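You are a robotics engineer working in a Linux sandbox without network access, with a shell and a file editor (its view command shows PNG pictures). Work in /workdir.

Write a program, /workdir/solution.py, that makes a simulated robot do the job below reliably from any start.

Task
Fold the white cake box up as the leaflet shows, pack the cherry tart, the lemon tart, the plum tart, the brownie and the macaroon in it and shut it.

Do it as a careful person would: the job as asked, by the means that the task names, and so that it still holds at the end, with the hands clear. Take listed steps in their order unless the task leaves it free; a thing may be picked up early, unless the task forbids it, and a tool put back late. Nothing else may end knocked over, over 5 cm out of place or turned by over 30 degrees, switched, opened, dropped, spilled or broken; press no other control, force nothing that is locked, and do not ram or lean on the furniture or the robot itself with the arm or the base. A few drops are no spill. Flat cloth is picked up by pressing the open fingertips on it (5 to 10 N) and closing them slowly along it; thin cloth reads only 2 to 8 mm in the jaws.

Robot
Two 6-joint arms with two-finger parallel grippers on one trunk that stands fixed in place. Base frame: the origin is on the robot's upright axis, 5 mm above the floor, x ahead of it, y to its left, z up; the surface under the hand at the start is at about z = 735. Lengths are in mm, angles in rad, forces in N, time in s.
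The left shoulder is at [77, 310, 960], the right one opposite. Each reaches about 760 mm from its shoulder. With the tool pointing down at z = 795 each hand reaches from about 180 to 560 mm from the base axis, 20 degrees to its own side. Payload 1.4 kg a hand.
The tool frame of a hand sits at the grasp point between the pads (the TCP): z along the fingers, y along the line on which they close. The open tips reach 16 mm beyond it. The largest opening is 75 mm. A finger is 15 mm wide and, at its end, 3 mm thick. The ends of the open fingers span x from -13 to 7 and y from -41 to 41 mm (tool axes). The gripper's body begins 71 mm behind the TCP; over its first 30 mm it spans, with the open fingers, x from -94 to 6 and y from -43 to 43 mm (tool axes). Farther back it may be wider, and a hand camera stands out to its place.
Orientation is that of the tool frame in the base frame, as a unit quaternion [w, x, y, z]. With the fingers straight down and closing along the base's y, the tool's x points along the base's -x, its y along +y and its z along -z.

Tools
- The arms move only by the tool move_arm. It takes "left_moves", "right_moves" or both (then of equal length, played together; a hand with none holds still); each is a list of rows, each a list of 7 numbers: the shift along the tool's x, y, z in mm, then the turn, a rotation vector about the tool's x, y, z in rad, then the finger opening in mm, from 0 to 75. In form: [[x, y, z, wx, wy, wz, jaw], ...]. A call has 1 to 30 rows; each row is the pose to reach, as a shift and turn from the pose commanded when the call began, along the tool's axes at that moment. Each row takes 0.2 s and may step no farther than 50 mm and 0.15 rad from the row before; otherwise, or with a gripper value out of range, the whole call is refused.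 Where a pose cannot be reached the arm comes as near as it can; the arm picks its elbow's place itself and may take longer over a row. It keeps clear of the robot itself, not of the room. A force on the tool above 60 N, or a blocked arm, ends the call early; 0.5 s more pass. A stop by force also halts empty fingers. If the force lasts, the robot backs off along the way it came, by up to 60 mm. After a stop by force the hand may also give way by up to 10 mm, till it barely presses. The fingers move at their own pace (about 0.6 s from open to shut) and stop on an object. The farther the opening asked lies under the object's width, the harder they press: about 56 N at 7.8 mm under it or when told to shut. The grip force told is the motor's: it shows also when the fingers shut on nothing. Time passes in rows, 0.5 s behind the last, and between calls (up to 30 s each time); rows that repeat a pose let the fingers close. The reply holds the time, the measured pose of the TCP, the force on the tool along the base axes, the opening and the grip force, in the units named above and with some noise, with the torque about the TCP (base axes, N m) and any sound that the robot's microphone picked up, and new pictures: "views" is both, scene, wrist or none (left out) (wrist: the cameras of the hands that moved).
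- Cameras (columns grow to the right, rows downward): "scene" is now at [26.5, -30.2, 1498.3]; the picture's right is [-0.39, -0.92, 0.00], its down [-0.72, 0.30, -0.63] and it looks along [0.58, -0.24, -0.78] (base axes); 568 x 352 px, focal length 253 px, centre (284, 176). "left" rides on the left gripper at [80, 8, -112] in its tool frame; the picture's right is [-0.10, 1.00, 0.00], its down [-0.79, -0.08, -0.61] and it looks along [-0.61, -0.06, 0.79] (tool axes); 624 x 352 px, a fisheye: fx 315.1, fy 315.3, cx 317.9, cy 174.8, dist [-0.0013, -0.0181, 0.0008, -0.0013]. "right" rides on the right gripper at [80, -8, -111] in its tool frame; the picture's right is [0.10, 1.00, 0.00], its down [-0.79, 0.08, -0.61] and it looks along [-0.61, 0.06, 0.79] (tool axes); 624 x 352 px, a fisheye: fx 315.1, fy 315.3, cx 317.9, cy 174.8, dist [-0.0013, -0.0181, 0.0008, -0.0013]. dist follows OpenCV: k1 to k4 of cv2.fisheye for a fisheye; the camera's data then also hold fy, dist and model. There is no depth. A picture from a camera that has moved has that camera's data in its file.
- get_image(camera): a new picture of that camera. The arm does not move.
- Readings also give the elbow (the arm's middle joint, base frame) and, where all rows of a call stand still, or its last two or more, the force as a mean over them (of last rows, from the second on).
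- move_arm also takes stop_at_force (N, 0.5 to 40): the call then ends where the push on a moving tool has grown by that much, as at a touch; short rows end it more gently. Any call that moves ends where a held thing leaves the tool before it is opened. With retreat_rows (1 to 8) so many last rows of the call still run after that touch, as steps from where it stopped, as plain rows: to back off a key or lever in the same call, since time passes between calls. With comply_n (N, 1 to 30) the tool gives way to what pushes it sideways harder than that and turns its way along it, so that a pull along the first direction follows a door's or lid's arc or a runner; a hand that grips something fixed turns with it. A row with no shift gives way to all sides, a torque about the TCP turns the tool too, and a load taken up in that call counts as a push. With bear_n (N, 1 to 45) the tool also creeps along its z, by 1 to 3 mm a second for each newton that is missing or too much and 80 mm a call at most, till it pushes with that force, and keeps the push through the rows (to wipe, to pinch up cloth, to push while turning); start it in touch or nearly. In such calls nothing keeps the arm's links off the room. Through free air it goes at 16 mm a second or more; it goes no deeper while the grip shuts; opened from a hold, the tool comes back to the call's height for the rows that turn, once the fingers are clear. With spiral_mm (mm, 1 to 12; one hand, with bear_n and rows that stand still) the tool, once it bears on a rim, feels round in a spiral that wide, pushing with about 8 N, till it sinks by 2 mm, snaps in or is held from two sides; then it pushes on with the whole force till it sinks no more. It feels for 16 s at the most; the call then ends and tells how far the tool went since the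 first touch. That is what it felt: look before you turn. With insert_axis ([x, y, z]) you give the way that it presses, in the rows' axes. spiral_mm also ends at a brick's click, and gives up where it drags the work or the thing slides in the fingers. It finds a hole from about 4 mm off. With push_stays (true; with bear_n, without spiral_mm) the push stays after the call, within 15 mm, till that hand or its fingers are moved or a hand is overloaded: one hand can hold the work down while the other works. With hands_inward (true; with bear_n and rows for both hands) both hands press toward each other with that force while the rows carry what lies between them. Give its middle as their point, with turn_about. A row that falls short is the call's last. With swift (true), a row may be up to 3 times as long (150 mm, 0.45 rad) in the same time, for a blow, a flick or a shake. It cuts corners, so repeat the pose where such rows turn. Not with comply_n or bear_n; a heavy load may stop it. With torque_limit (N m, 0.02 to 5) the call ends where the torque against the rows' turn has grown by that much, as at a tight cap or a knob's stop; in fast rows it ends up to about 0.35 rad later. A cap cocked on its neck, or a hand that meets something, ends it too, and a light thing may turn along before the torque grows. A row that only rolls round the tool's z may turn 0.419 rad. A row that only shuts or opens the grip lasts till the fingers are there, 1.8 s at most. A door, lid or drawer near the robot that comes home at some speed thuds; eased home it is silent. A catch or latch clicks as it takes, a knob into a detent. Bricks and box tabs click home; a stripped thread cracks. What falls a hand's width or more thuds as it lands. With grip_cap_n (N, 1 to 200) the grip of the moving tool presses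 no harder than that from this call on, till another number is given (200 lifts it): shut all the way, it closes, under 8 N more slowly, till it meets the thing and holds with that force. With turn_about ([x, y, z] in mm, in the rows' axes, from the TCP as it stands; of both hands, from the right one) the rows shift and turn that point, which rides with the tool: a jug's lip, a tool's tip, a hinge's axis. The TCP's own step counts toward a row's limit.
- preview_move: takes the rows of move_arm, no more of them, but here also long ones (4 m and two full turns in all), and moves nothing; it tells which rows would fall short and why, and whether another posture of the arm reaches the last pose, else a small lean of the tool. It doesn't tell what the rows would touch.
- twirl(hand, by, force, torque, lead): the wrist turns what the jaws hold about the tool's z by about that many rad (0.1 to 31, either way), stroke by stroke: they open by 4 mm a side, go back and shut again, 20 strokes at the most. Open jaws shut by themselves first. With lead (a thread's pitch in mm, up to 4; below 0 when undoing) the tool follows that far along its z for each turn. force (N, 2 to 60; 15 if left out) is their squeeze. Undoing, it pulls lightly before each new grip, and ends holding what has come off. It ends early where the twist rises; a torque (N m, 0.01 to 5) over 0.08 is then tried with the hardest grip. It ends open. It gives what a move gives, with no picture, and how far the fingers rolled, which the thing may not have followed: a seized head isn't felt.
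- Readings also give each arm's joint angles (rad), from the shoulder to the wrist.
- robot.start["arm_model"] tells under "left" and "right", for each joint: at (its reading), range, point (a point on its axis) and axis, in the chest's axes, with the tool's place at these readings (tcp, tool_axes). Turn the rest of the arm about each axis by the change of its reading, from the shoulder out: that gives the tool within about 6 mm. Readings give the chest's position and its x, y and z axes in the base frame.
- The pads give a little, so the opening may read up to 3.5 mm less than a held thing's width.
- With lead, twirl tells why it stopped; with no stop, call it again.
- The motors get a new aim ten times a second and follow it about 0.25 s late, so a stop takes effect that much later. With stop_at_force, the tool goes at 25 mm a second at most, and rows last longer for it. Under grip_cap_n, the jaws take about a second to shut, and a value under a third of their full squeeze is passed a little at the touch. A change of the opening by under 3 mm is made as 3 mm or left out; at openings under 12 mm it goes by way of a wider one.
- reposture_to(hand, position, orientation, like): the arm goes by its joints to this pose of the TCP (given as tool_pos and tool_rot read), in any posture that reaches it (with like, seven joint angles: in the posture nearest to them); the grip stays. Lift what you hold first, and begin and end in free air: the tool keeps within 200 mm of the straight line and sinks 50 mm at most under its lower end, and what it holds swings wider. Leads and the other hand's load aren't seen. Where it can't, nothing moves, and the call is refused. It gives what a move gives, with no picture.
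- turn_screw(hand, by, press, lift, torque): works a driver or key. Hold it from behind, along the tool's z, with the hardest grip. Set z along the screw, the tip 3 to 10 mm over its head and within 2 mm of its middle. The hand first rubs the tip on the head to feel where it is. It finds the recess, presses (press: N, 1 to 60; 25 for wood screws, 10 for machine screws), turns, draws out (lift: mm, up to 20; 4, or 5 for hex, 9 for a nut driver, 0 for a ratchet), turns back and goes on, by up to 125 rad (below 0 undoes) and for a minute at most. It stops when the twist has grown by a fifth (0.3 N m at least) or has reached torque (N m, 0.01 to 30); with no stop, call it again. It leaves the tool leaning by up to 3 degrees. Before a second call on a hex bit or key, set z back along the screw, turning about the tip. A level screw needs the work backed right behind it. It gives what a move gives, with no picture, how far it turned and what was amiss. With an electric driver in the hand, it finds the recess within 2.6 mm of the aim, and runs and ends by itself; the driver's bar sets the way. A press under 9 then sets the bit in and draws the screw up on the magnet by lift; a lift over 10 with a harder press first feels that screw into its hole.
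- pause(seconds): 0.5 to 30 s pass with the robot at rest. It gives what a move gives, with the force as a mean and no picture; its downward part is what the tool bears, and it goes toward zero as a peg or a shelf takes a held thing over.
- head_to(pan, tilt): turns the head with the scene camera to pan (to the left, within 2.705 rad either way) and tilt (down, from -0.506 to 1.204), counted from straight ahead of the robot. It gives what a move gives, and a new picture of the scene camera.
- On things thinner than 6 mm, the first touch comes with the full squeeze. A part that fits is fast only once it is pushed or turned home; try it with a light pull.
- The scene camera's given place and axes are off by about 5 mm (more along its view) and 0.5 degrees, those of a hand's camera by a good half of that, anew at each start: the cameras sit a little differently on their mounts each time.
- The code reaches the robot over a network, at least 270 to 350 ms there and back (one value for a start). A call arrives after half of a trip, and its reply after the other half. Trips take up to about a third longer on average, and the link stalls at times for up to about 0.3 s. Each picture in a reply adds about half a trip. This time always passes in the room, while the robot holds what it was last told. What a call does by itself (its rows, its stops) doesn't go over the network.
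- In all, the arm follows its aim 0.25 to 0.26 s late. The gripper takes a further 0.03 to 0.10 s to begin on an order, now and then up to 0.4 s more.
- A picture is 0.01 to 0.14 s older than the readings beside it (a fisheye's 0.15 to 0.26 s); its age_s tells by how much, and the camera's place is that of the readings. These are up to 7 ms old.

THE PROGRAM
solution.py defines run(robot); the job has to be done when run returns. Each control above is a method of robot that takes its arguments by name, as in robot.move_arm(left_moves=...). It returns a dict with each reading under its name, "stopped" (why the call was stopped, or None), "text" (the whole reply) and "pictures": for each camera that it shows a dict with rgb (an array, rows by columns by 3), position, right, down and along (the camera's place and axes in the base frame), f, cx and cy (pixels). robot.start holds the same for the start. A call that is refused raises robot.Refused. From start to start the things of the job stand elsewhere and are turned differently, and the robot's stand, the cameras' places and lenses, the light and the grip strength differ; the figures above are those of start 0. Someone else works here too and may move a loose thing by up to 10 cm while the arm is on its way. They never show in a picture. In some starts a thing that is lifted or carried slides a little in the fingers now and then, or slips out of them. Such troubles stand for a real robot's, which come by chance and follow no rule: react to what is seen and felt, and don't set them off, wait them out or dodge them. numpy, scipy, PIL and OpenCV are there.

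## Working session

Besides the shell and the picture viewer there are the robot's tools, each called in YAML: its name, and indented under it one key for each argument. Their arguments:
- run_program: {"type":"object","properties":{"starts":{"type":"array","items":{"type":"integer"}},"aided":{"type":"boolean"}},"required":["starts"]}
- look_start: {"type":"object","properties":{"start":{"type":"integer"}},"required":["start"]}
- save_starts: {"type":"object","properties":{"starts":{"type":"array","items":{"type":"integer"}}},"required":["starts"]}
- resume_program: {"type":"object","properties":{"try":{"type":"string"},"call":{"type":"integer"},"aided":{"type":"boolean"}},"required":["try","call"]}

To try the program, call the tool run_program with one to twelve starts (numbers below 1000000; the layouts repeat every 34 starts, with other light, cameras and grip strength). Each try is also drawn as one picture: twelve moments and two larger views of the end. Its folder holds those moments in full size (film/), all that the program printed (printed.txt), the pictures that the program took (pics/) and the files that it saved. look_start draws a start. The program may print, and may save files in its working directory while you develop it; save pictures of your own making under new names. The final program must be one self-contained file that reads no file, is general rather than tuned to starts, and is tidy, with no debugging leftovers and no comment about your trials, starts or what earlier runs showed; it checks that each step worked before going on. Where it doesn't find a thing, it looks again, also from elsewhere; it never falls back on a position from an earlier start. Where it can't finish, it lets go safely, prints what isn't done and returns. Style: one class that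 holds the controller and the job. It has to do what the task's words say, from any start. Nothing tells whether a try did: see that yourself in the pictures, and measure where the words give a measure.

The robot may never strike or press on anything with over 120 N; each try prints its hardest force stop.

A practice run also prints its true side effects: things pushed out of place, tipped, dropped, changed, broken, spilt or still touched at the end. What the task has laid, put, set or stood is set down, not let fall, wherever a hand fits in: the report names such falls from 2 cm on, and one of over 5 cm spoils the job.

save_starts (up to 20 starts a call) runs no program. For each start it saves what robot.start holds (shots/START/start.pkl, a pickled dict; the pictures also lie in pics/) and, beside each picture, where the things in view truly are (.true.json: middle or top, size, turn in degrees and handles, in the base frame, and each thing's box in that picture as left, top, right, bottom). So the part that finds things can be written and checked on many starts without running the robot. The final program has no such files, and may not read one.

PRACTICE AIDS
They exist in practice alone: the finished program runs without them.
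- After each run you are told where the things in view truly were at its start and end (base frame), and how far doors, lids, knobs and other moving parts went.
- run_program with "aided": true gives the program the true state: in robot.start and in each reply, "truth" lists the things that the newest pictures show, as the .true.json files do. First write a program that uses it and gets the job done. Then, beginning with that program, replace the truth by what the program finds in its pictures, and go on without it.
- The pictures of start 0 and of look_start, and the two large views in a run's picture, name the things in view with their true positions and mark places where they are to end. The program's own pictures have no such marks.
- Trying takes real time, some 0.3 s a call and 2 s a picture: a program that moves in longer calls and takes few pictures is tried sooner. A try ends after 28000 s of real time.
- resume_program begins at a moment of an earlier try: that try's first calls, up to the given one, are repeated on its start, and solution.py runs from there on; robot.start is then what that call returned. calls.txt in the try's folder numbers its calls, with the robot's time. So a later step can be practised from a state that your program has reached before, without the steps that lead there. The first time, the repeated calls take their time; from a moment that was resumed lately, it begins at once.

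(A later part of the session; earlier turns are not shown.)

View /tmp/a.png

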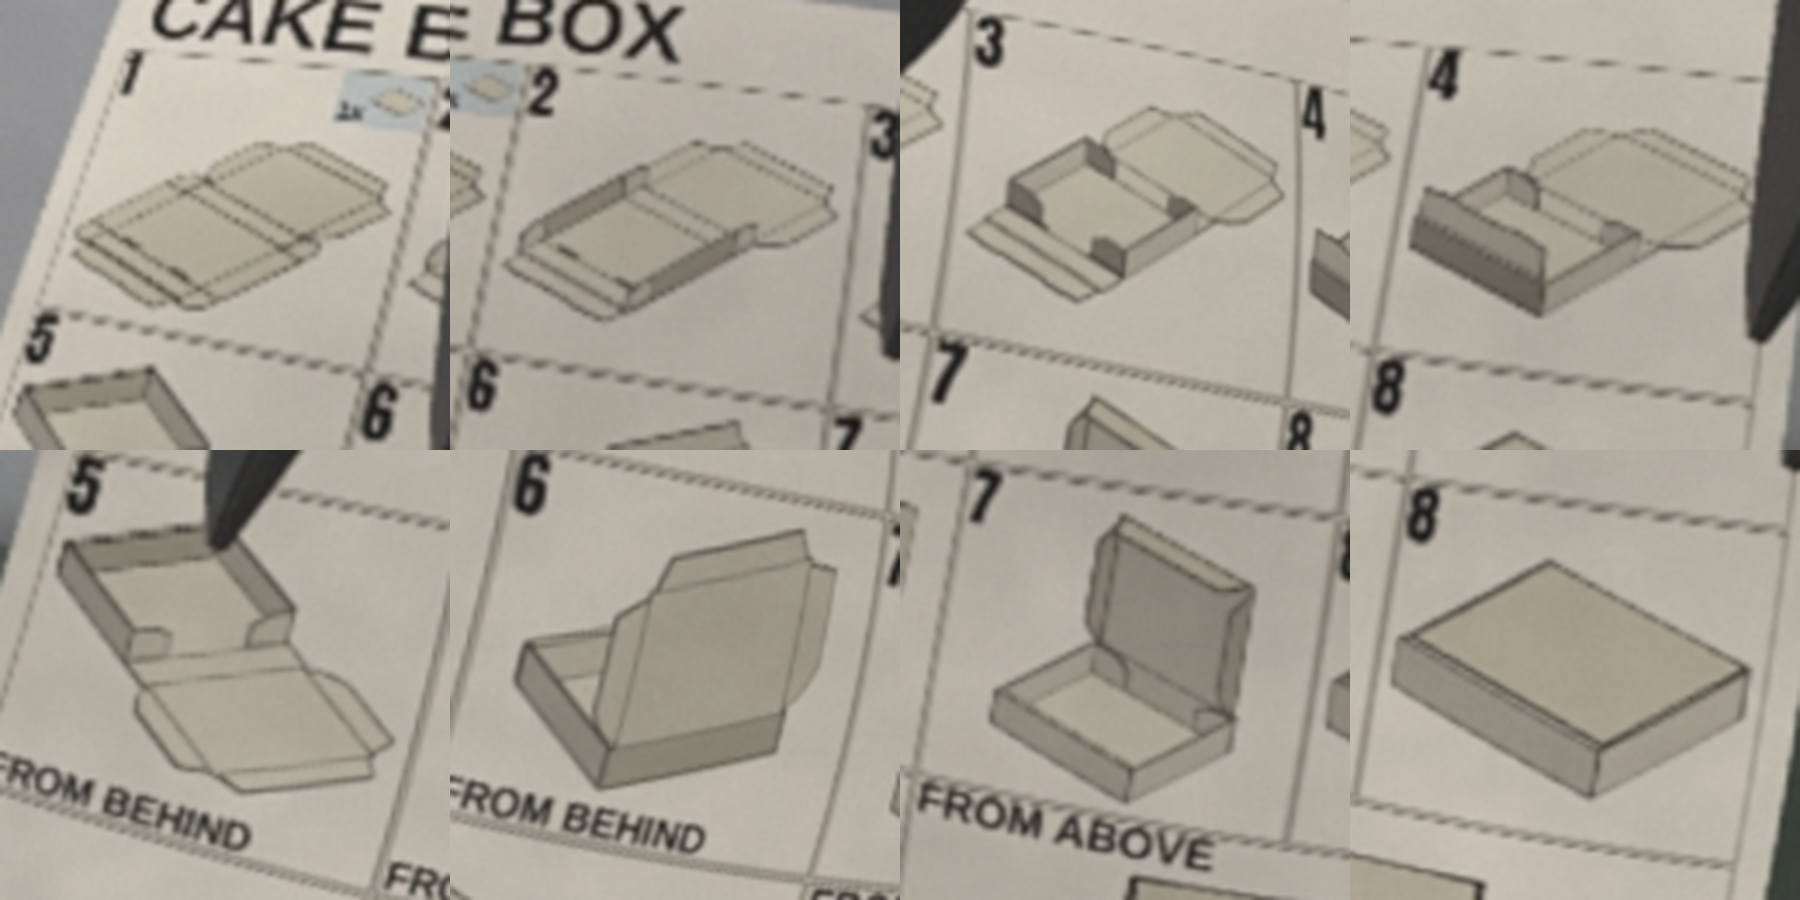

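View /tmp/b.png

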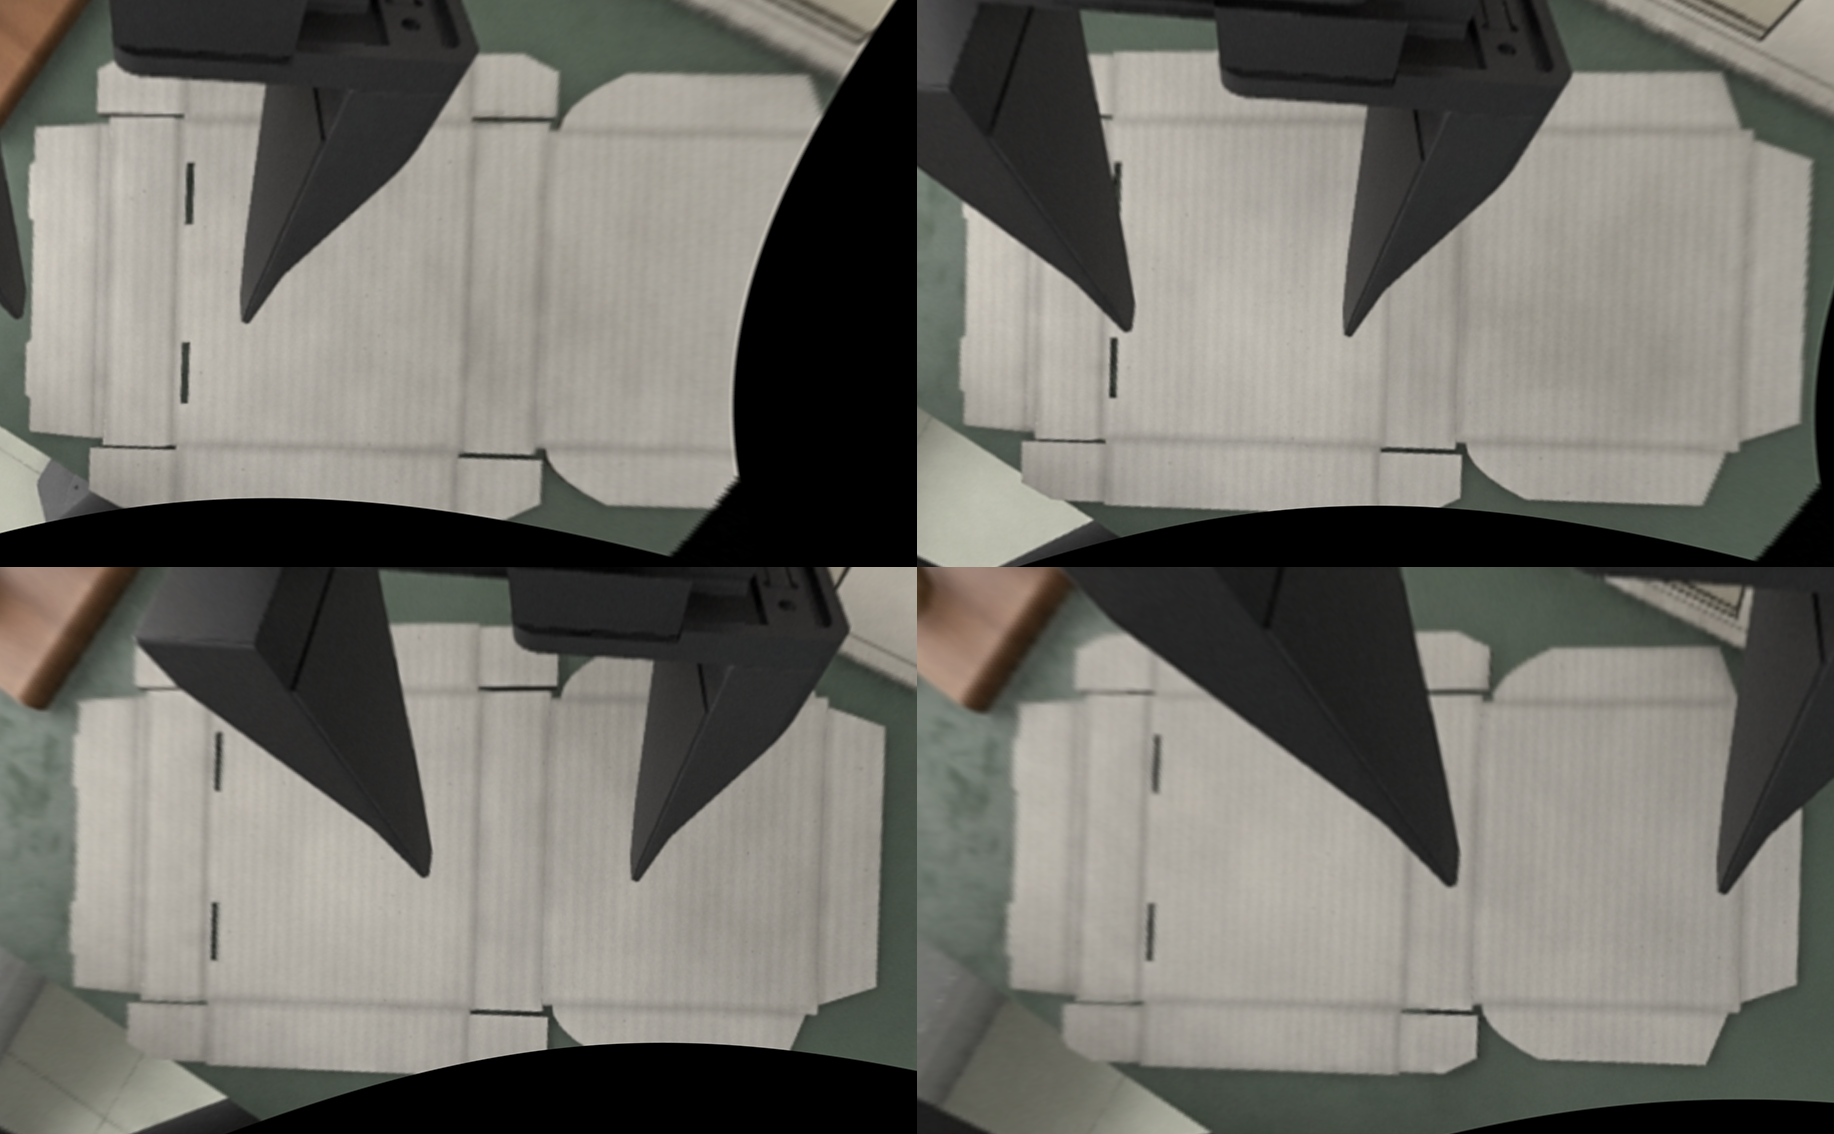

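```bash
cd /workdir; cat > dev/base0.py <<'E'
import numpy as np, pickle, time
from scipy.spatial.transform import Rotation as Rot
from PIL import Image
np.set_printoptions(precision=1,suppress=True,linewidth=200)
DOWN=np.diag([-1.,1,-1])
def quat(q): return Rot.from_quat([q[1],q[2],q[3],q[0]]).as_matrix()
def rz(d): return Rot.from_euler('z',d,degrees=True).as_matrix()
def ry(d): return Rot.from_euler('y',d,degrees=True).as_matrix()
def rx(d): return Rot.from_euler('x',d,degrees=True).as_matrix()
E
sed -n '3,/^def load/p' dev/kin.py | head -n -1 >> dev/base0.py; cat >> dev/base0.py <<'E'
class B:
    def __init__(s,robot):
        s.r=robot; s.last=robot.start; s.log=[('start',robot.start,None)]
        s.K={h:Kin(robot.start['arm_model'][h]) for h in ('left','right')}
        s.cmd={h:[*s.K[h].fk(s.K[h].at),s.last[h+'_gripper_width']] for h in('left','right')}
        s.q={h:s.K[h].at for h in s.K}; s.quiet=False
    def pose(s,h): return np.array(s.last[h+'_tool_pos']),quat(s.last[h+'_tool_rot'])
    def took(s,tag,r):
        s.last={**s.last,**r}; s.log.append((tag,r,{h:(*s.cmd[h],s.q[h]) for h in s.K})); return r
    def go(s,h,p=None,R=None,jaw=None,step=35,turn=0.12,hold=0,tag='',**kw):
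        p0,R0,j0=s.cmd[h]
        p=p0 if p is None else np.array(p,float); R=R0 if R is None else R; jaw=j0 if jaw is None else jaw
        w=Rot.from_matrix(R0.T@R).as_rotvec(); d=R0.T@(p-p0)
        n=int(max(1,np.ceil(np.linalg.norm(d)/step),np.ceil(np.linalg.norm(w)/turn)))
        if n+hold>30:
            s.go(h,p0+(p-p0)/2,R0@Rot.from_rotvec(w/2).as_matrix(),jaw,step,turn)
            return s.go(h,p,R,jaw,step,turn,hold,tag,**kw)
        q=s.q[h]
        for k in range(1,n+1):
            q,e,a=s.K[h].ik(p0+(p-p0)*k/n,R0@Rot.from_rotvec(w*k/n).as_matrix(),q)
            if e>.5 or a>.005 or q[2]<0.4: print('UNREACH',tag,p,k,n,q*57.3); return None
        rows=[[*(d*k/n),*(w*k/n),jaw] for k in range(1,n+1)]; rows+=rows[-1:]*hold
        r=s.r.move_arm(**{h+'_moves':[[float(x) for x in a] for a in rows]},**kw)
        s.cmd[h]=[p,R,jaw]; s.q[h]=q; s.took(tag,r)
        pm,Rm=s.pose(h)
        if not s.quiet or 'reach' in r['text'] or r['stopped']: print(f"{tag} t={r['t']:.1f} {h} cmd",p,'err',pm-p,np.degrees(Rot.from_matrix(Rm@R.T).as_rotvec()),'F',r[h+'_ft_force'],'w',r[h+'_gripper_width'],r['stopped'],'reach' in r['text'])
        return r
    def save(s): pickle.dump(s.log,open('log.pkl','wb'))
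E
cat dev/base0.py > solution.py; cat >> solution.py <<'E'
def run(robot):
    b=B(robot); b.quiet=True
    rng=np.random.default_rng(0)
    b.go('left',[250,480,1000],rz(45)@DOWN)
    b.go('right',[400,-130,850],rz(22)@DOWN,hold=3)
    for j in (75,50,25,10,0): b.go('right',jaw=j,hold=5,views='wrist',tag='jaw')
    b.go('right',[380,-90,850],rz(0)@DOWN,hold=3)
    b.go('left',[330,110,900],rz(-75)@ry(-55)@DOWN,hold=3,views='both',tag='see')
    b.go('left',[330,110,830],rz(-75)@ry(-58)@DOWN,hold=3,views='both',tag='see')
    for yaw in (45,90,-45):
        b.go('right',[380,-90,850],rz(yaw)@DOWN,hold=3)
        b.took('see',robot.get_image(camera='left'))
    b.go('right',[380,-90,850],rz(90)@DOWN,hold=5,jaw=75); b.took('see',robot.get_image(camera='left'))
    b.go('left',[330,200,950],rz(-20)@DOWN); b.go('left',[250,480,1000],rz(45)@DOWN)
    for k in range(14):
        c=np.array([rng.uniform(300,480),rng.uniform(-250,30),rng.uniform(800,850)])
        az=np.degrees(np.arctan2(c[1]+300,c[0]-60))
        R=rz(az)@rx(rng.uniform(-30,30))@ry(-rng.uniform(0,35))@rz(rng.uniform(-70,70))@DOWN
        if b.go('right',c,R,hold=2,tag='big',views='wrist',jaw=0) is None: continue
        for i in range(8):
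            b.go('right',c+rng.normal(size=3)*rng.choice([2,5,10]),hold=int(rng.choice([0,3])),tag='small')
    b.save()
E
```

```text
(no output)
```

run_program:
  starts: [2]

```text
start 2: the program ran to its end; ended at 264 s after 146 calls; force stops 0; side effects: none; picture: runs/005_start2/film.png
truly, at the start (base frame, mm): white cake box middle [365.0, -83.0, 747.0], turned -158.0 degrees; cherry tart middle [521.0, 304.0, 768.0], turned 77.0 degrees; white cake box inside top [366.0, -84.0, 748.0], turned -158.0 degrees; lemon tart middle [502.0, 226.0, 768.0], turned 114.0 degrees; plum tart middle [484.0, 148.0, 768.0], turned 151.0 degrees; brownie middle [440.0, 286.0, 769.0], turned 85.0 degrees; macaroon middle [419.0, 199.0, 770.0], turned 77.0 degrees; white cake box right front ear middle [216.0, -26.0, 747.0], turned to 0.0 degrees (shut 90.0, open 0.0); white cake box front wall middle [325.0, 17.0, 747.0], turned to -0.0 degrees (shut 90.0, open 0.0); white cake box wall top middle [316.0, 39.0, 747.0], turned to -0.0 degrees (shut 90.0, open 0.0); white cake box inner wall middle [307.0, 61.0, 747.0], turned to 0.0 degrees (shut 90.0, open 0.0); white cake box right side middle [257.0, -127.0, 747.0], turned to 0.0 degrees (shut 90.0, open 0.0); white cake box left front ear middle [433.0, 62.0, 747.0], turned to 0.0 degrees (shut 90.0, open 0.0); white cake box left side middle [474.0, -39.0, 747.0], turned to 0.0 degrees (shut 90.0, open 0.0); white cake box right back ear middle [297.0, -225.0, 747.0], turned to 0.0 degrees (shut 90.0, open 0.0); white cake box back wall middle [406.0, -182.0, 747.0], turned to -0.0 degrees (shut 90.0, open 0.0)
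truly, at the end (base frame, mm): white cake box middle [365.0, -83.0, 747.0], turned -158.0 degrees; cherry tart middle [521.0, 304.0, 768.0], turned 77.0 degrees; white cake box inside top [366.0, -84.0, 748.0], turned -158.0 degrees; lemon tart middle [502.0, 226.0, 768.0], turned 114.0 degrees; plum tart middle [484.0, 148.0, 768.0], turned 151.0 degrees; brownie middle [440.0, 286.0, 769.0], turned 85.0 degrees; macaroon middle [419.0, 199.0, 770.0], turned 77.0 degrees; white cake box left back ear middle [514.0, -137.0, 747.0], turned to 0.0 degrees (shut 90.0, open 0.0); white cake box back wall middle [406.0, -182.0, 747.0], turned to -0.0 degrees (shut 90.0, open 0.0); white cake box left lid wing middle [545.0, -239.0, 747.0], turned to 0.0 degrees (shut 90.0, open 0.0); white cake box lid middle [444.0, -277.0, 747.0], turned to 0.0 degrees (shut 90.0, open 0.0); white cake box left side middle [474.0, -39.0, 747.0], turned to 0.0 degrees (shut 90.0, open 0.0); white cake box right back ear middle [297.0, -225.0, 747.0], turned to 0.0 degrees (shut 90.0, open 0.0); white cake box right lid wing middle [345.0, -320.0, 747.0], turned to 0.0 degrees (shut 90.0, open 0.0); white cake box lid flap middle [481.0, -367.0, 747.0], turned to 0.0 degrees (shut 90.0, open 0.0); box leaflet middle [694.0, -161.0, 878.0], turned -94.0 degrees
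truly, parts that move: white cake box right front ear turns from 90 (shut) to 0 (open) degrees: 0 at the start, 0 to 0 on the way, 0 at the end; white cake box front wall turns from 90 (shut) to 0 (open) degrees: -0 at the start, -0 to -0 on the way, -0 at the end; white cake box wall top turns from 90 (shut) to 0 (open) degrees: -0 at the start, -0 to -0 on the way, -0 at the end; white cake box inner wall turns from 90 (shut) to 0 (open) degrees: 0 at the start, 0 to 0 on the way, 0 at the end; white cake box right side turns from 90 (shut) to 0 (open) degrees: 0 at the start, 0 to 0 on the way, 0 at the end; white cake box left front ear turns from 90 (shut) to 0 (open) degrees: 0 at the start, 0 to 0 on the way, 0 at the end; white cake box left side turns from 90 (shut) to 0 (open) degrees: 0 at the start, 0 to 0 on the way, 0 at the end; white cake box right back ear turns from 90 (shut) to 0 (open) degrees: 0 at the start, 0 to 0 on the way, 0 at the end
```

```bash
cd /workdir; R=$(ls -d runs/* | tail -1); echo $R; ls $R/pics/*.png | xargs -n1 basename | tr '\n' ' '; python3 dev/mont.py /tmp/a.png 3 1 $R/pics/003_right.png $R/pics/005_right.png $R/pics/007_right.png $R/pics/0{09,1?}_left.png
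```

```text
runs/005_start2
000_left.png 000_right.png 000_scene.png 003_right.png 005_right.png 006_right.png 007_right.png 009_right.png 011_left.png 011_scene.png 012_left.png 012_scene.png 014_left.png 017_left.png 020_left.png 023_left.png 027_right.png 038_right.png 050_right.png 062_right.png 073_right.png 084_right.png 095_right.png 106_right.png 116_right.png 127_right.png 137_right.png 147_right.png 157_right.png 167_right.png Traceback (most recent call last):
  File "/workdir/dev/mont.py", line 13, in <module>
    mont(sys.argv[4:],sys.argv[1],int(sys.argv[2]),float(sys.argv[3]))
    ~~~~^^^^^^^^^^^^^^^^^^^^^^^^^^^^^^^^^^^^^^^^^^^^^^^^^^^^^^^^^^^^^^
  File "/workdir/dev/mont.py", line 4, in mont
    ims=[Image.open(f).convert('RGB') for f in files]
         ~~~~~~~~~~^^^
    fp = builtins.open(filename, "rb")
FileNotFoundError: [Errno 2] No such file or directory: 'runs/005_start2/pics/009_left.png'
```

View /tmp/a.png

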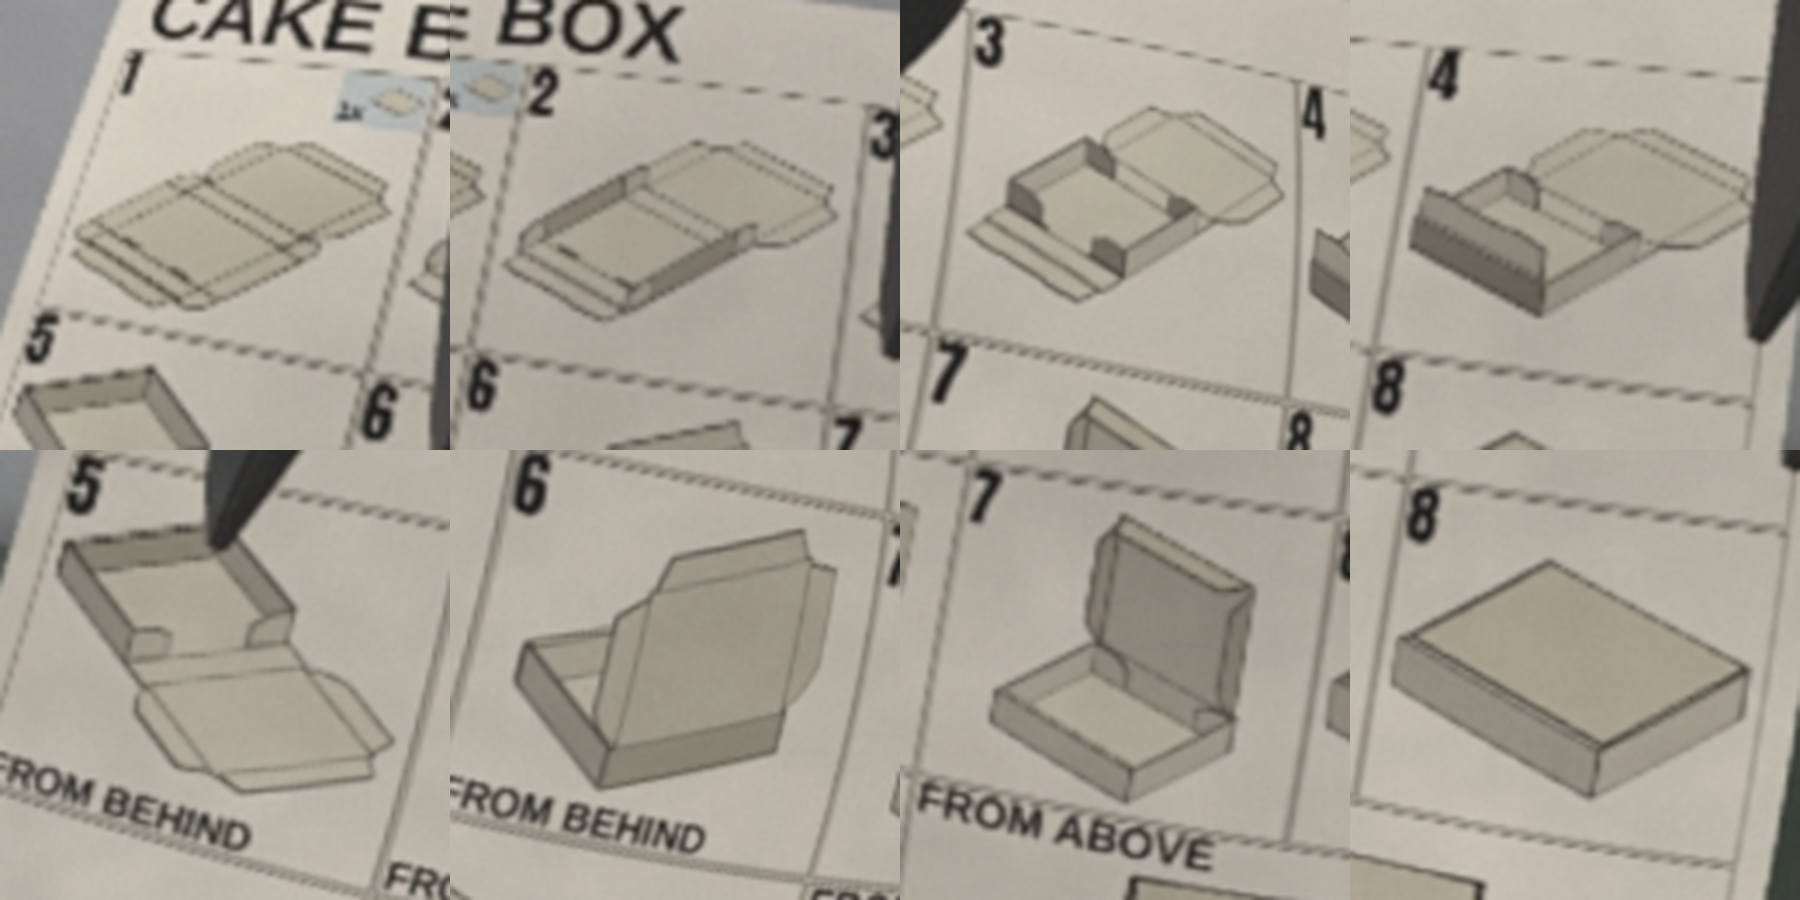

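```bash
cd /workdir; R=runs/005_start2; python3 dev/mont.py /tmp/a.png 3 1 $R/pics/003_right.png $R/pics/006_right.png $R/pics/009_right.png $R/pics/0[12]?_left.png
```

```text
(no output)
```

View /tmp/a.png

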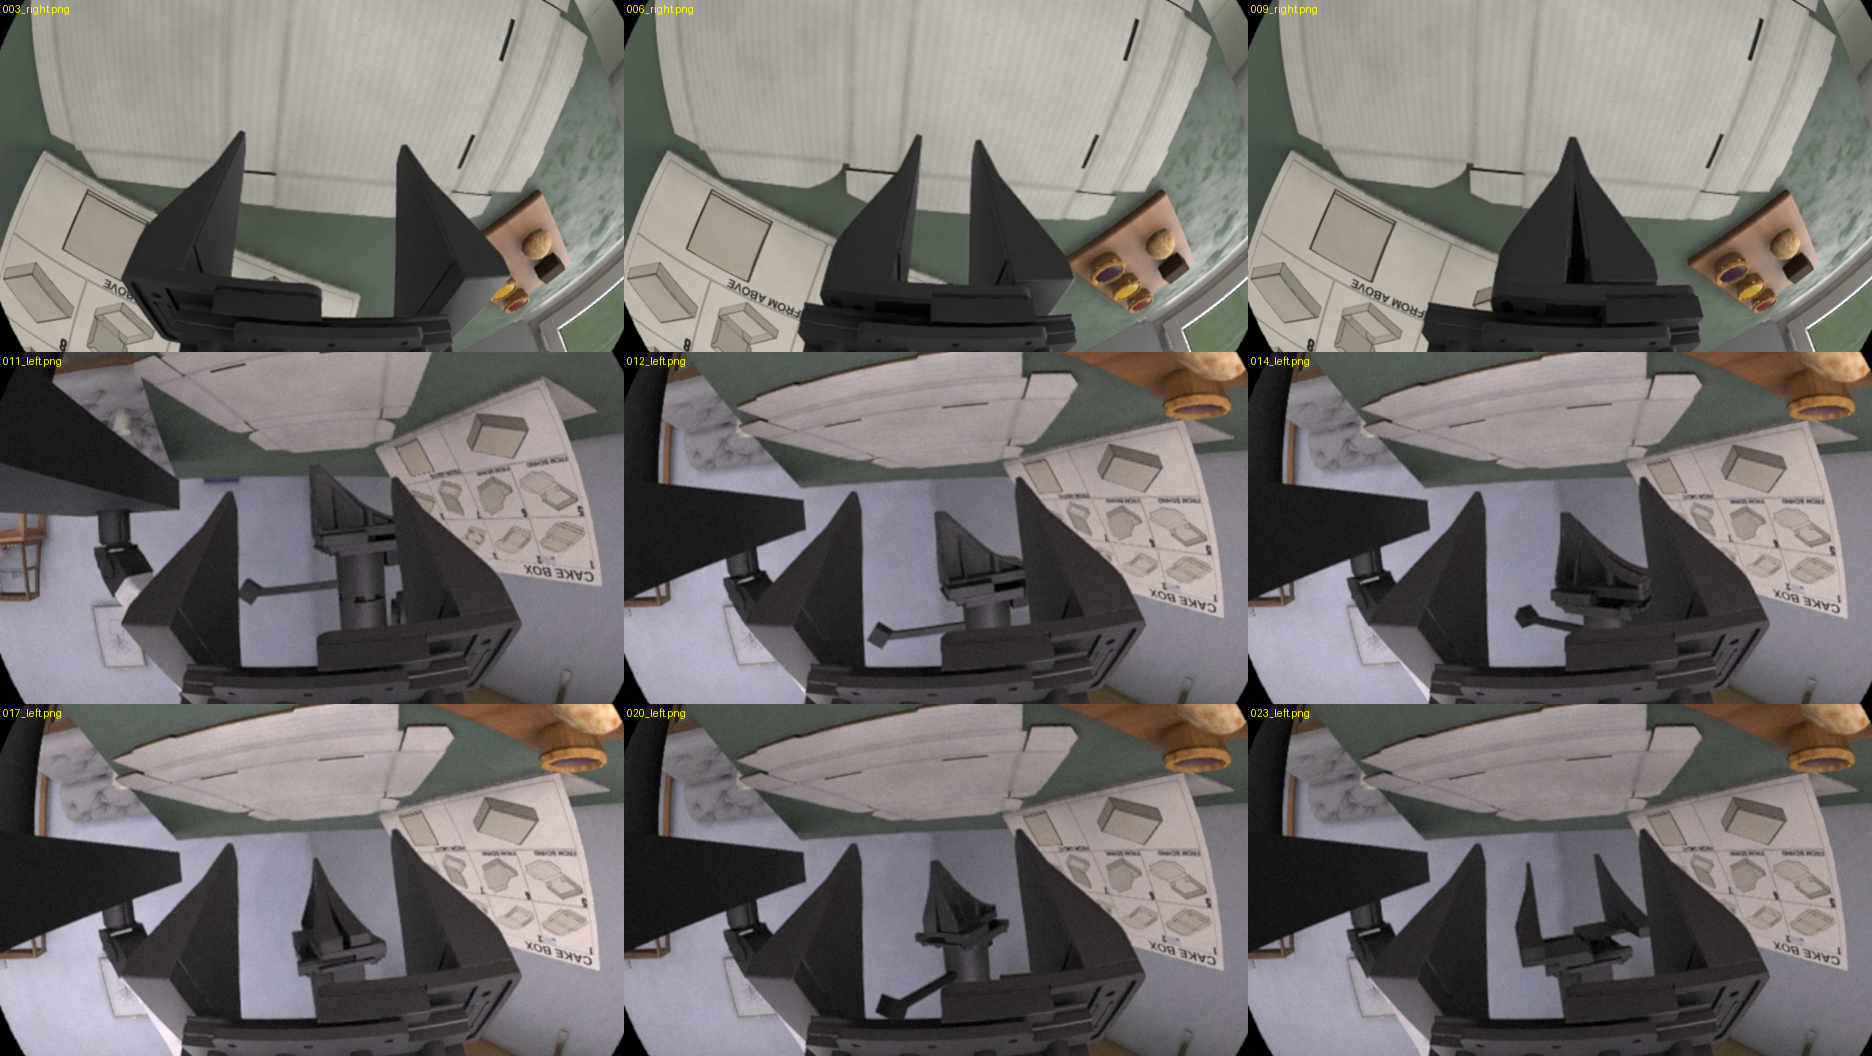

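```bash
cd /workdir; cat > dev/an1.py <<'E'
import sys; sys.path.insert(0,'dev')
from base0 import *
np.set_printoptions(precision=2,suppress=True,linewidth=200)
L=pickle.load(open('runs/005_start2/log.pkl','rb'))
K=Kin(L[0][1]['arm_model']['right'])
rows=[];prev=None
for tag,r,c in L[1:]:
    if tag not in('big','small'): continue
    qc=c['right'][3]; q=np.delete(r['right_joint angles'],2)
    p,R,J=K.jac(q); J=J.copy(); J[:3]/=1000
    tau=J.T@np.r_[r['right_ft_force'],r['right_moment']]
    qm,_,_=K.ik(np.array(r['right_tool_pos']),quat(r['right_tool_rot']),q)
    rows.append((qc,q,tau,p-r['right_tool_pos'],np.array(r['right_tool_pos'])-c['right'][0]))
    if prev is not None and len(rows)<30: print(tag[0],'dqc',np.round((qc-prev[0])*1000),'dq',np.round((q-prev[1])*1000),'e',np.round((q-qc)*1000),'tau',tau,'perr',rows[-1][4].round(1))
    prev=(qc,q)
qc,q,tau,fe,pe=map(np.array,zip(*rows))
print('fk err',fe.mean(0),fe.std(0),'pos err',pe.mean(0),pe.std(0))
for j in range(6):
    e=(q-qc)[:,j]; A=np.polyfit(e,tau[:,j],1); print(j,'e range',e.min()*1000,e.max()*1000,'kp',A,'res',np.std(tau[:,j]-np.polyval(A,e)))
E
python3 dev/an1.py
```

```text
s dqc [ -1.  31. -36.   4.  -0.  -1.] dq [  0.  32. -23.   0.   0.  -2.] e [  5. -10.   8.   1.  -7.   8.] tau [ 0.13 -0.33  0.28  0.22  0.14 -0.  ] perr [-2.   1.5  1. ]
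s dqc [  7.   1.  50. -47.   3.   8.] dq [  3.   1.  39. -42.   2.   2.] e [  0. -11.  -3.   6.  -8.   2.] tau [ 0.11 -0.18 -0.22 -0.05 -0.04 -0.05] perr [1.3 2.8 2.8]
s dqc [ -5. -36.  -0.  34.  -2.  -6.] dq [ -2. -10.   1.  21.   0.  -2.] e [ 4. 16. -2. -7. -6.  5.] tau [ 0.49  0.42 -0.6  -0.43 -0.53  0.02] perr [-1.4  1.8 -5.4]
s dqc [  2.   9. -23.  15.   1.   2.] dq [ 0.  0. -8. 14.  0.  0.] e [ 1.  6. 13. -8. -7.  3.] tau [ 0.06  0.38  0.39  0.11 -0.2   0.09] perr [-3.8 -1.3 -4.7]
s dqc [ 17. -41.  14.  38.   6.  19.] dq [ 14. -37.   0.  36.   5.  14.] e [ -2.  10.  -1. -10.  -8.  -3.] tau [ 0.26  0.32 -0.46 -0.33 -0.39  0.  ] perr [ 0.6  0.6 -3.7]
s dqc [-29.  21.  53. -92. -11. -32.] dq [-22.   2.  52. -80.   0. -22.] e [ 5. -9. -1.  2.  3.  8.] tau [ 0.26 -0.88 -0.98 -0.37  0.15 -0.08] perr [0.5 2.1 3.2]
s dqc [ 15.   5. -37.  41.   6.  17.] dq [  8.   5. -26.  31.   0.   7.] e [-2. -9.  9. -8. -3. -2.] tau [-0.63  0.2   0.99  0.52  0.32  0.02] perr [-0.4 -1.2  1.5]
s dqc [ -3.  40. -37.  -5.  -1.  -3.] dq [ -1.  39. -35.  -1.   0.   0.] e [ -1. -10.  11.  -4.  -2.   1.] tau [-0.55 -0.1   0.61  0.36  0.34 -0.  ] perr [-1.  -1.1  1.7]
b dqc [-286.   17. -467.  471. -406. 1287.] dq [-280.   22. -471.  471. -396. 1279.] e [ 6. -5.  7. -4.  8. -7.] tau [-0.24  0.44  0.78  0.46  0.14 -0.09] perr [-1.3  0.1  0.2]
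s dqc [ -9. -20. -32.  50.  -3.  -9.] dq [-10.  -2. -28.  44.  -3.  -2.] e [  5.  13.  10. -10.   9.  -0.] tau [ 0.14  0.31  0.38  0.17 -0.03  0.02] perr [-3.1 -0.4 -8.2]
s dqc [ 12.  33.   6. -38.   4.  11.] dq [  7.   4.   1. -27.   2.   4.] e [  0. -16.   5.   1.   6.  -8.] tau [-0.5  -0.3   0.67  0.76  0.2  -0.14] perr [ 0.7 -1.5  5.7]
s dqc [  5.   2.  28. -30.   2.   5.] dq [  2.   9.  20. -28.   0.   3.] e [-3. -9. -3.  2.  5. -9.] tau [-0.61  0.28  0.63  0.45  0.23 -0.13] perr [ 2.6 -1.3  5.4]
s dqc [  4.  28. -23.  -5.   1.   4.] dq [ 5. 26. -6. -5.  0.  4.] e [ -2. -11.  14.   2.   3.  -9.] tau [-0.36  0.09  1.06  0.86  0.17 -0.13] perr [-2.9 -3.4  1.1]
s dqc [-23. -73.  29.  40.  -8. -22.] dq [-12. -49.  13.  30.  -4. -11.] e [ 9. 13. -3. -8.  7.  2.] tau [ 0.58 -0.17 -1.03 -0.81 -0.21  0.11] perr [ 0.5  2.6 -4.1]
s dqc [  2.  11. -48.  38.   1.   2.] dq [  0.   0. -35.  37.   0.   0.] e [ 6.  2. 10. -9.  6. -1.] tau [ 0.22  1.    1.04  0.4  -0.11  0.03] perr [-2.3  0.4 -3.7]
s dqc [-47.  10.  52. -70. -17. -44.] dq [-49.   2.  40. -58. -14. -40.] e [ 4. -6. -2.  3.  9.  3.] tau [ 0.46 -0.84 -1.09 -0.52 -0.17  0.11] perr [0.7 0.9 3.2]
s dqc [ 44.   5. -48.  49.  16.  42.] dq [ 37.   0. -35.  38.   4.  30.] e [ -3. -11.  11.  -8.  -3.  -8.] tau [-0.3   0.79  1.37  0.77  0.07 -0.09] perr [-0.  -1.2  2.5]
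b dqc [ 101.   48.  -77.   71. -159. -988.] dq [ 101.   50.  -82.   74. -149. -971.] e [ -3. -10.   6.  -6.   7.   9.] tau [-0.31  0.58  1.51  1.03  0.13  0.13] perr [ 1.6 -1.8  2.8]
s dqc [-19.  -8.  70. -62.  -6. -18.] dq [-11.   0.  54. -47.  -3. -17.] e [  5.  -1. -10.   9.  10.  10.] tau [ 0.13 -0.56 -0.68 -0.31  0.01 -0.01] perr [0.5 1.7 2.7]
s dqc [  39.   60. -124.   65.   12.   37.] dq [  28.   49. -108.   52.    1.   24.] e [ -6. -12.   7.  -4.  -1.  -4.] tau [-0.2   0.37  1.3   0.96  0.07  0.05] perr [ 1.4 -1.9  3.9]
s dqc [ 15. -27.  32.  -4.   5.  14.] dq [18. -2. 17.  0.  2. 14.] e [-3. 13. -9.  1. -4. -4.] tau [ 0.31 -0.32 -0.98 -0.72 -0.11 -0.09] perr [ 1.4 -0.8 -4. ]
s dqc [-26. -13.   0.  12.  -8. -25.] dq [-16.  -8.   0.   9.   0. -12.] e [ 7. 18. -9. -3.  5.  9.] tau [ 0.09 -0.17 -0.9  -0.74 -0.08 -0.01] perr [-0.2  2.5 -5.5]
s dqc [-12. -26.  42. -16.  -4. -12.] dq [-16. -26.  39.  -6.  -2. -10.] e [  3.  18. -12.   8.   6.  10.] tau [ 1.   -0.33 -1.43 -1.09 -0.4   0.04] perr [-1.1  0.4 -5.2]
s dqc [ -1.   7. -15.   8.  -0.  -1.] dq [ 0.  1.  0.  0.  0. -2.] e [ 5. 12.  3. -0.  7.  9.] tau [ 0.28  0.38  0.28  0.06 -0.13  0.08] perr [-3.4 -0.5 -5.9]
s dqc [ 14.  19.  25. -43.   5.  14.] dq [  7.   2.  12. -36.   2.   3.] e [-3. -5. -9.  7.  4. -1.] tau [-0.76 -1.18 -0.83 -0.15  0.37 -0.13] perr [ 3.2 -1.   5. ]
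s dqc [ -9. -15. -23.  38.  -3.  -8.] dq [-5. -2. -7. 29. -3. -5.] e [ 1.  8.  7. -2.  4.  2.] tau [-0.01  0.13  0.07  0.01  0.01  0.05] perr [-2.1 -1.7 -4.8]
b dqc [-151.   45.  -60.  183.  450.  880.] dq [-148.   28.  -66.  185.  436.  869.] e [  4.  -9.   1.   0. -10.  -9.] tau [ 0.04  0.2   0.92  0.72 -0.04 -0.08] perr [-0.   2.5  2.7]
s dqc [  3.   7. -13.   7.   0.   3.] dq [ 0.  2. -2.  0.  0.  4.] e [  1. -15.  13.  -7. -10.  -7.] tau [-0.56  0.32  1.57  1.22  0.14 -0.12] perr [-1.7  1.5  2.5]
fk err [0.03 0.05 0.04] [0.3  0.26 0.31] pos err [-0.44 -0.37 -0.94] [1.9  1.71 3.9 ]
0 e range -7.554696215043344 8.79584735536415 kp [35.16  0.02] res 0.36275784330476296
1 e range -18.550300081165982 21.75836522481489 kp [-6.81  0.12] res 0.46913836210496457
2 e range -12.636290914074477 23.763439069554693 kp [109.25  -0.02] res 0.6405546065512254
3 e range -13.792751703819661 12.044594841468943 kp [-65.59   0.06] res 0.7194495246695545
4 e range -11.346920298101582 12.134462620910336 kp [ 1.44 -0.  ] res 0.1756944628026373
5 e range -11.43388226519776 10.362111946789266 kp [5.55 0.  ] res 0.08371927535834801
```

```bash
cd /workdir; python3 - <<'E'
import sys; sys.path.insert(0,'dev')
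from cam import *
from base0 import *
L=pickle.load(open('runs/005_start2/log.pkl','rb'))
see=[r for t,r,c in L if t=='see']
ims=[]
for r,ax in ((see[0],0),(see[1],0),(see[3],1),(see[5],1)):
    c=r['pictures']['left']; p=np.array(r['right_tool_pos']); R=quat(r['right_tool_rot'])
    im=rect(c,p,R[:,ax],R[:,2],(-110,110) if ax==0 else (-70,70),(-150,40),0.4)
    im=(255*(im/255.)**0.55).astype(np.uint8).copy()
    x0=-110 if ax==0 else -70
    for g in range(-140,120,20):
        cv2.line(im,(int((g-x0)/.4),0),(int((g-x0)/.4),999),(255,0,0) if g==0 else (0,160,255),1)
        cv2.line(im,(0,int((g+150)/.4)),(999,int((g+150)/.4)),(255,0,0) if g==0 else (0,160,255),1)
    ims.append(im)
top=np.hstack(ims)
a=cv2.resize(see[5]['pictures']['left']['rgb'][0:110,300:480],None,fx=5,fy=5,interpolation=cv2.INTER_CUBIC)
b=cv2.resize(see[0]['pictures']['left']['rgb'][0:110,130:310],None,fx=5,fy=5,interpolation=cv2.INTER_CUBIC)
Image.fromarray(np.vstack([top,np.hstack([a,b])])).save('/tmp/a.png')
E
```

```text
Traceback (most recent call last):
  File "<stdin>", line 8, in <module>
KeyError: 'right_tool_pos'
```

View /tmp/a.png

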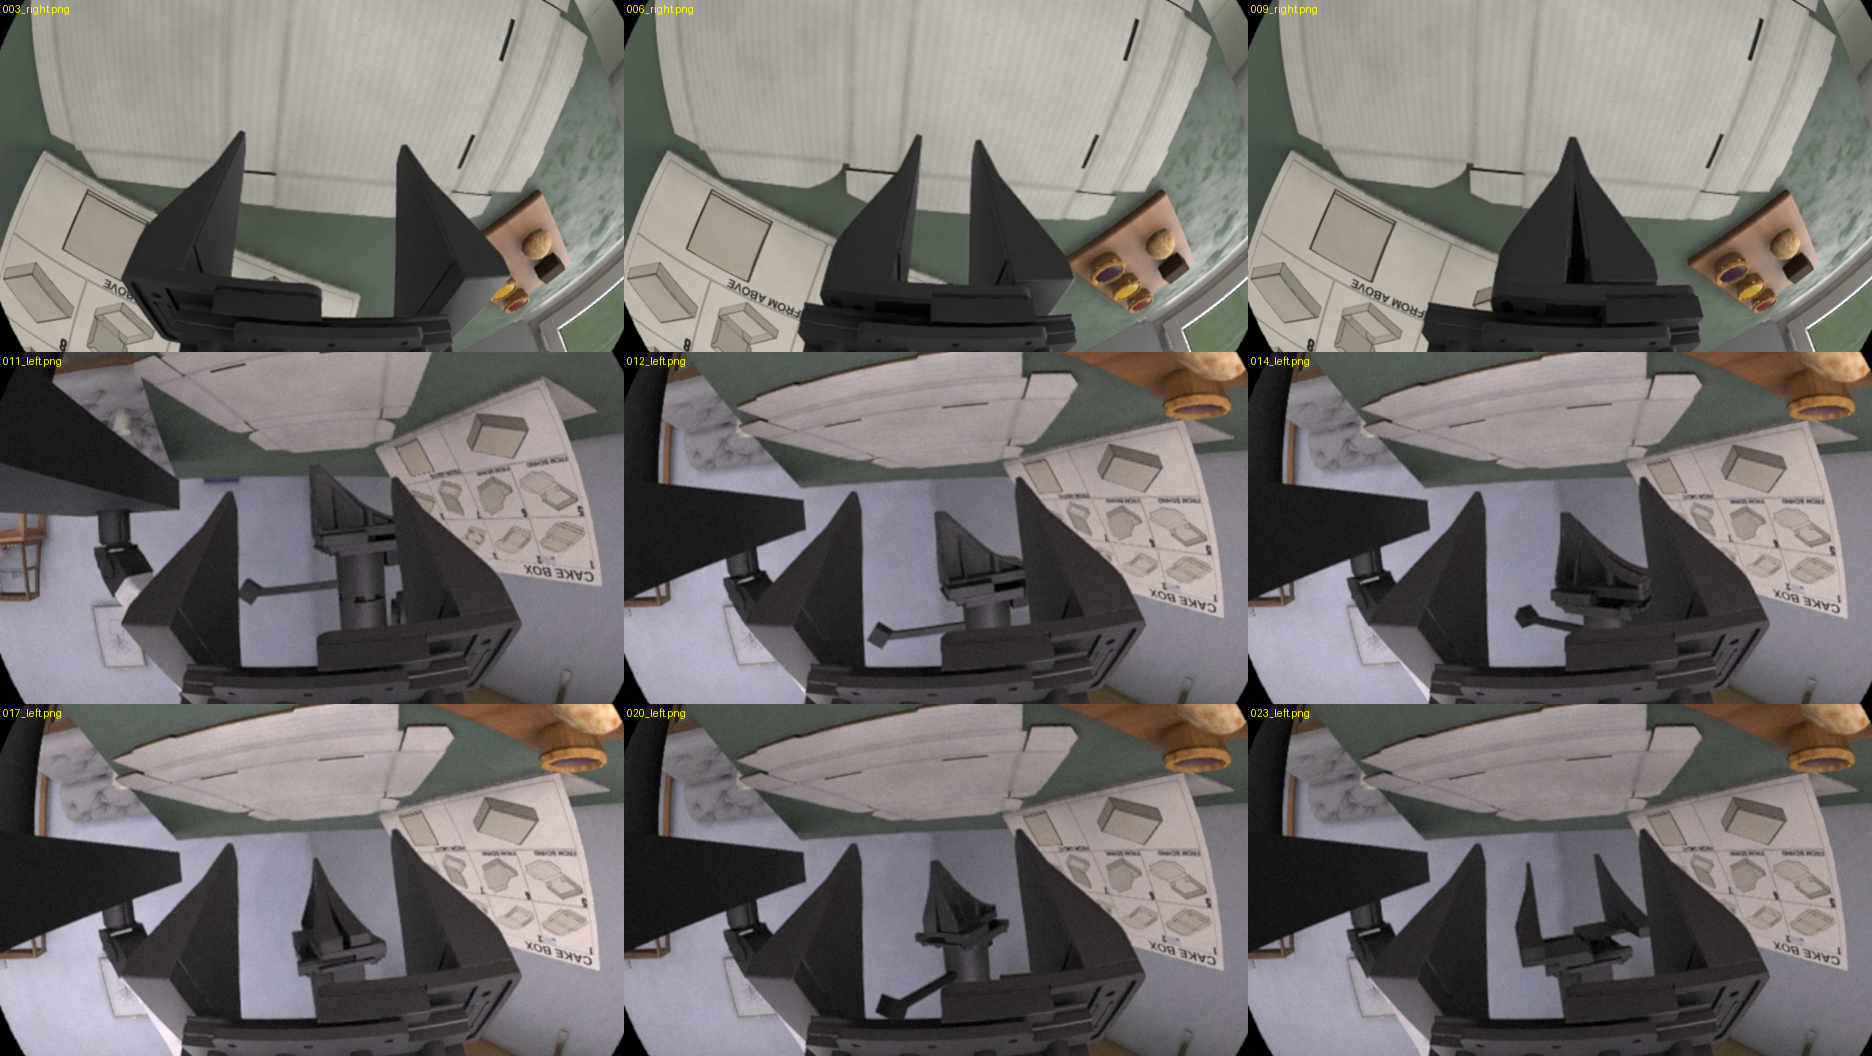

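```bash
cd /workdir; rm -f /tmp/a.png; python3 - <<'E'
import sys; sys.path.insert(0,'dev')
from cam import *
from base0 import *
L=pickle.load(open('runs/005_start2/log.pkl','rb'))
see=[];last={}
for t,r,c in L:
    last={**last,**r}
    if t=='see': see.append(last); print(list(r.keys())[:6],r['text'][:100].replace('\n','|'))
ims=[]
for r,ax in ((see[0],0),(see[1],0),(see[3],1),(see[5],1)):
    c=r['pictures']['left']; p=np.array(r['right_tool_pos']); R=quat(r['right_tool_rot'])
    im=rect(c,p,R[:,ax],R[:,2],(-110,110) if ax==0 else (-70,70),(-150,40),0.4)
    im=(255*(im/255.)**0.55).astype(np.uint8).copy()
    x0=-110 if ax==0 else -70
    for g in range(-140,120,20):
        cv2.line(im,(int((g-x0)/.4),0),(int((g-x0)/.4),999),(255,0,0) if g==0 else (0,160,255),1)
        cv2.line(im,(0,int((g+150)/.4)),(999,int((g+150)/.4)),(255,0,0) if g==0 else (0,160,255),1)
    ims.append(im)
top=np.hstack(ims)
a=cv2.resize(see[5]['pictures']['left']['rgb'][0:90,300:480],None,fx=5,fy=5,interpolation=cv2.INTER_CUBIC)
b=cv2.resize(see[0]['pictures']['left']['rgb'][0:90,130:310],None,fx=5,fy=5,interpolation=cv2.INTER_CUBIC)
Image.fromarray(np.vstack([top,np.hstack([a,b])])).save('/tmp/a.png')
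E
```

```text
['stopped', 'text', 't', 'left_tool_pos', 'left_tool_rot', 'left_ft_force'] t: 24.6|left_tool_pos: [327.6, 112.3, 898.5]|left_tool_rot: [0.363, 0.536, 0.709, -0.28]|left_ft_for
['stopped', 'text', 't', 'left_tool_pos', 'left_tool_rot', 'left_ft_force'] t: 26.9|left_tool_pos: [332.7, 109.2, 832.5]|left_tool_rot: [0.386, 0.534, 0.694, -0.291]|left_ft_fo
['stopped', 'text', 'taken', 'pictures'] taken
['stopped', 'text', 'taken', 'pictures'] taken
['stopped', 'text', 'taken', 'pictures'] taken
['stopped', 'text', 'taken', 'pictures'] taken
```

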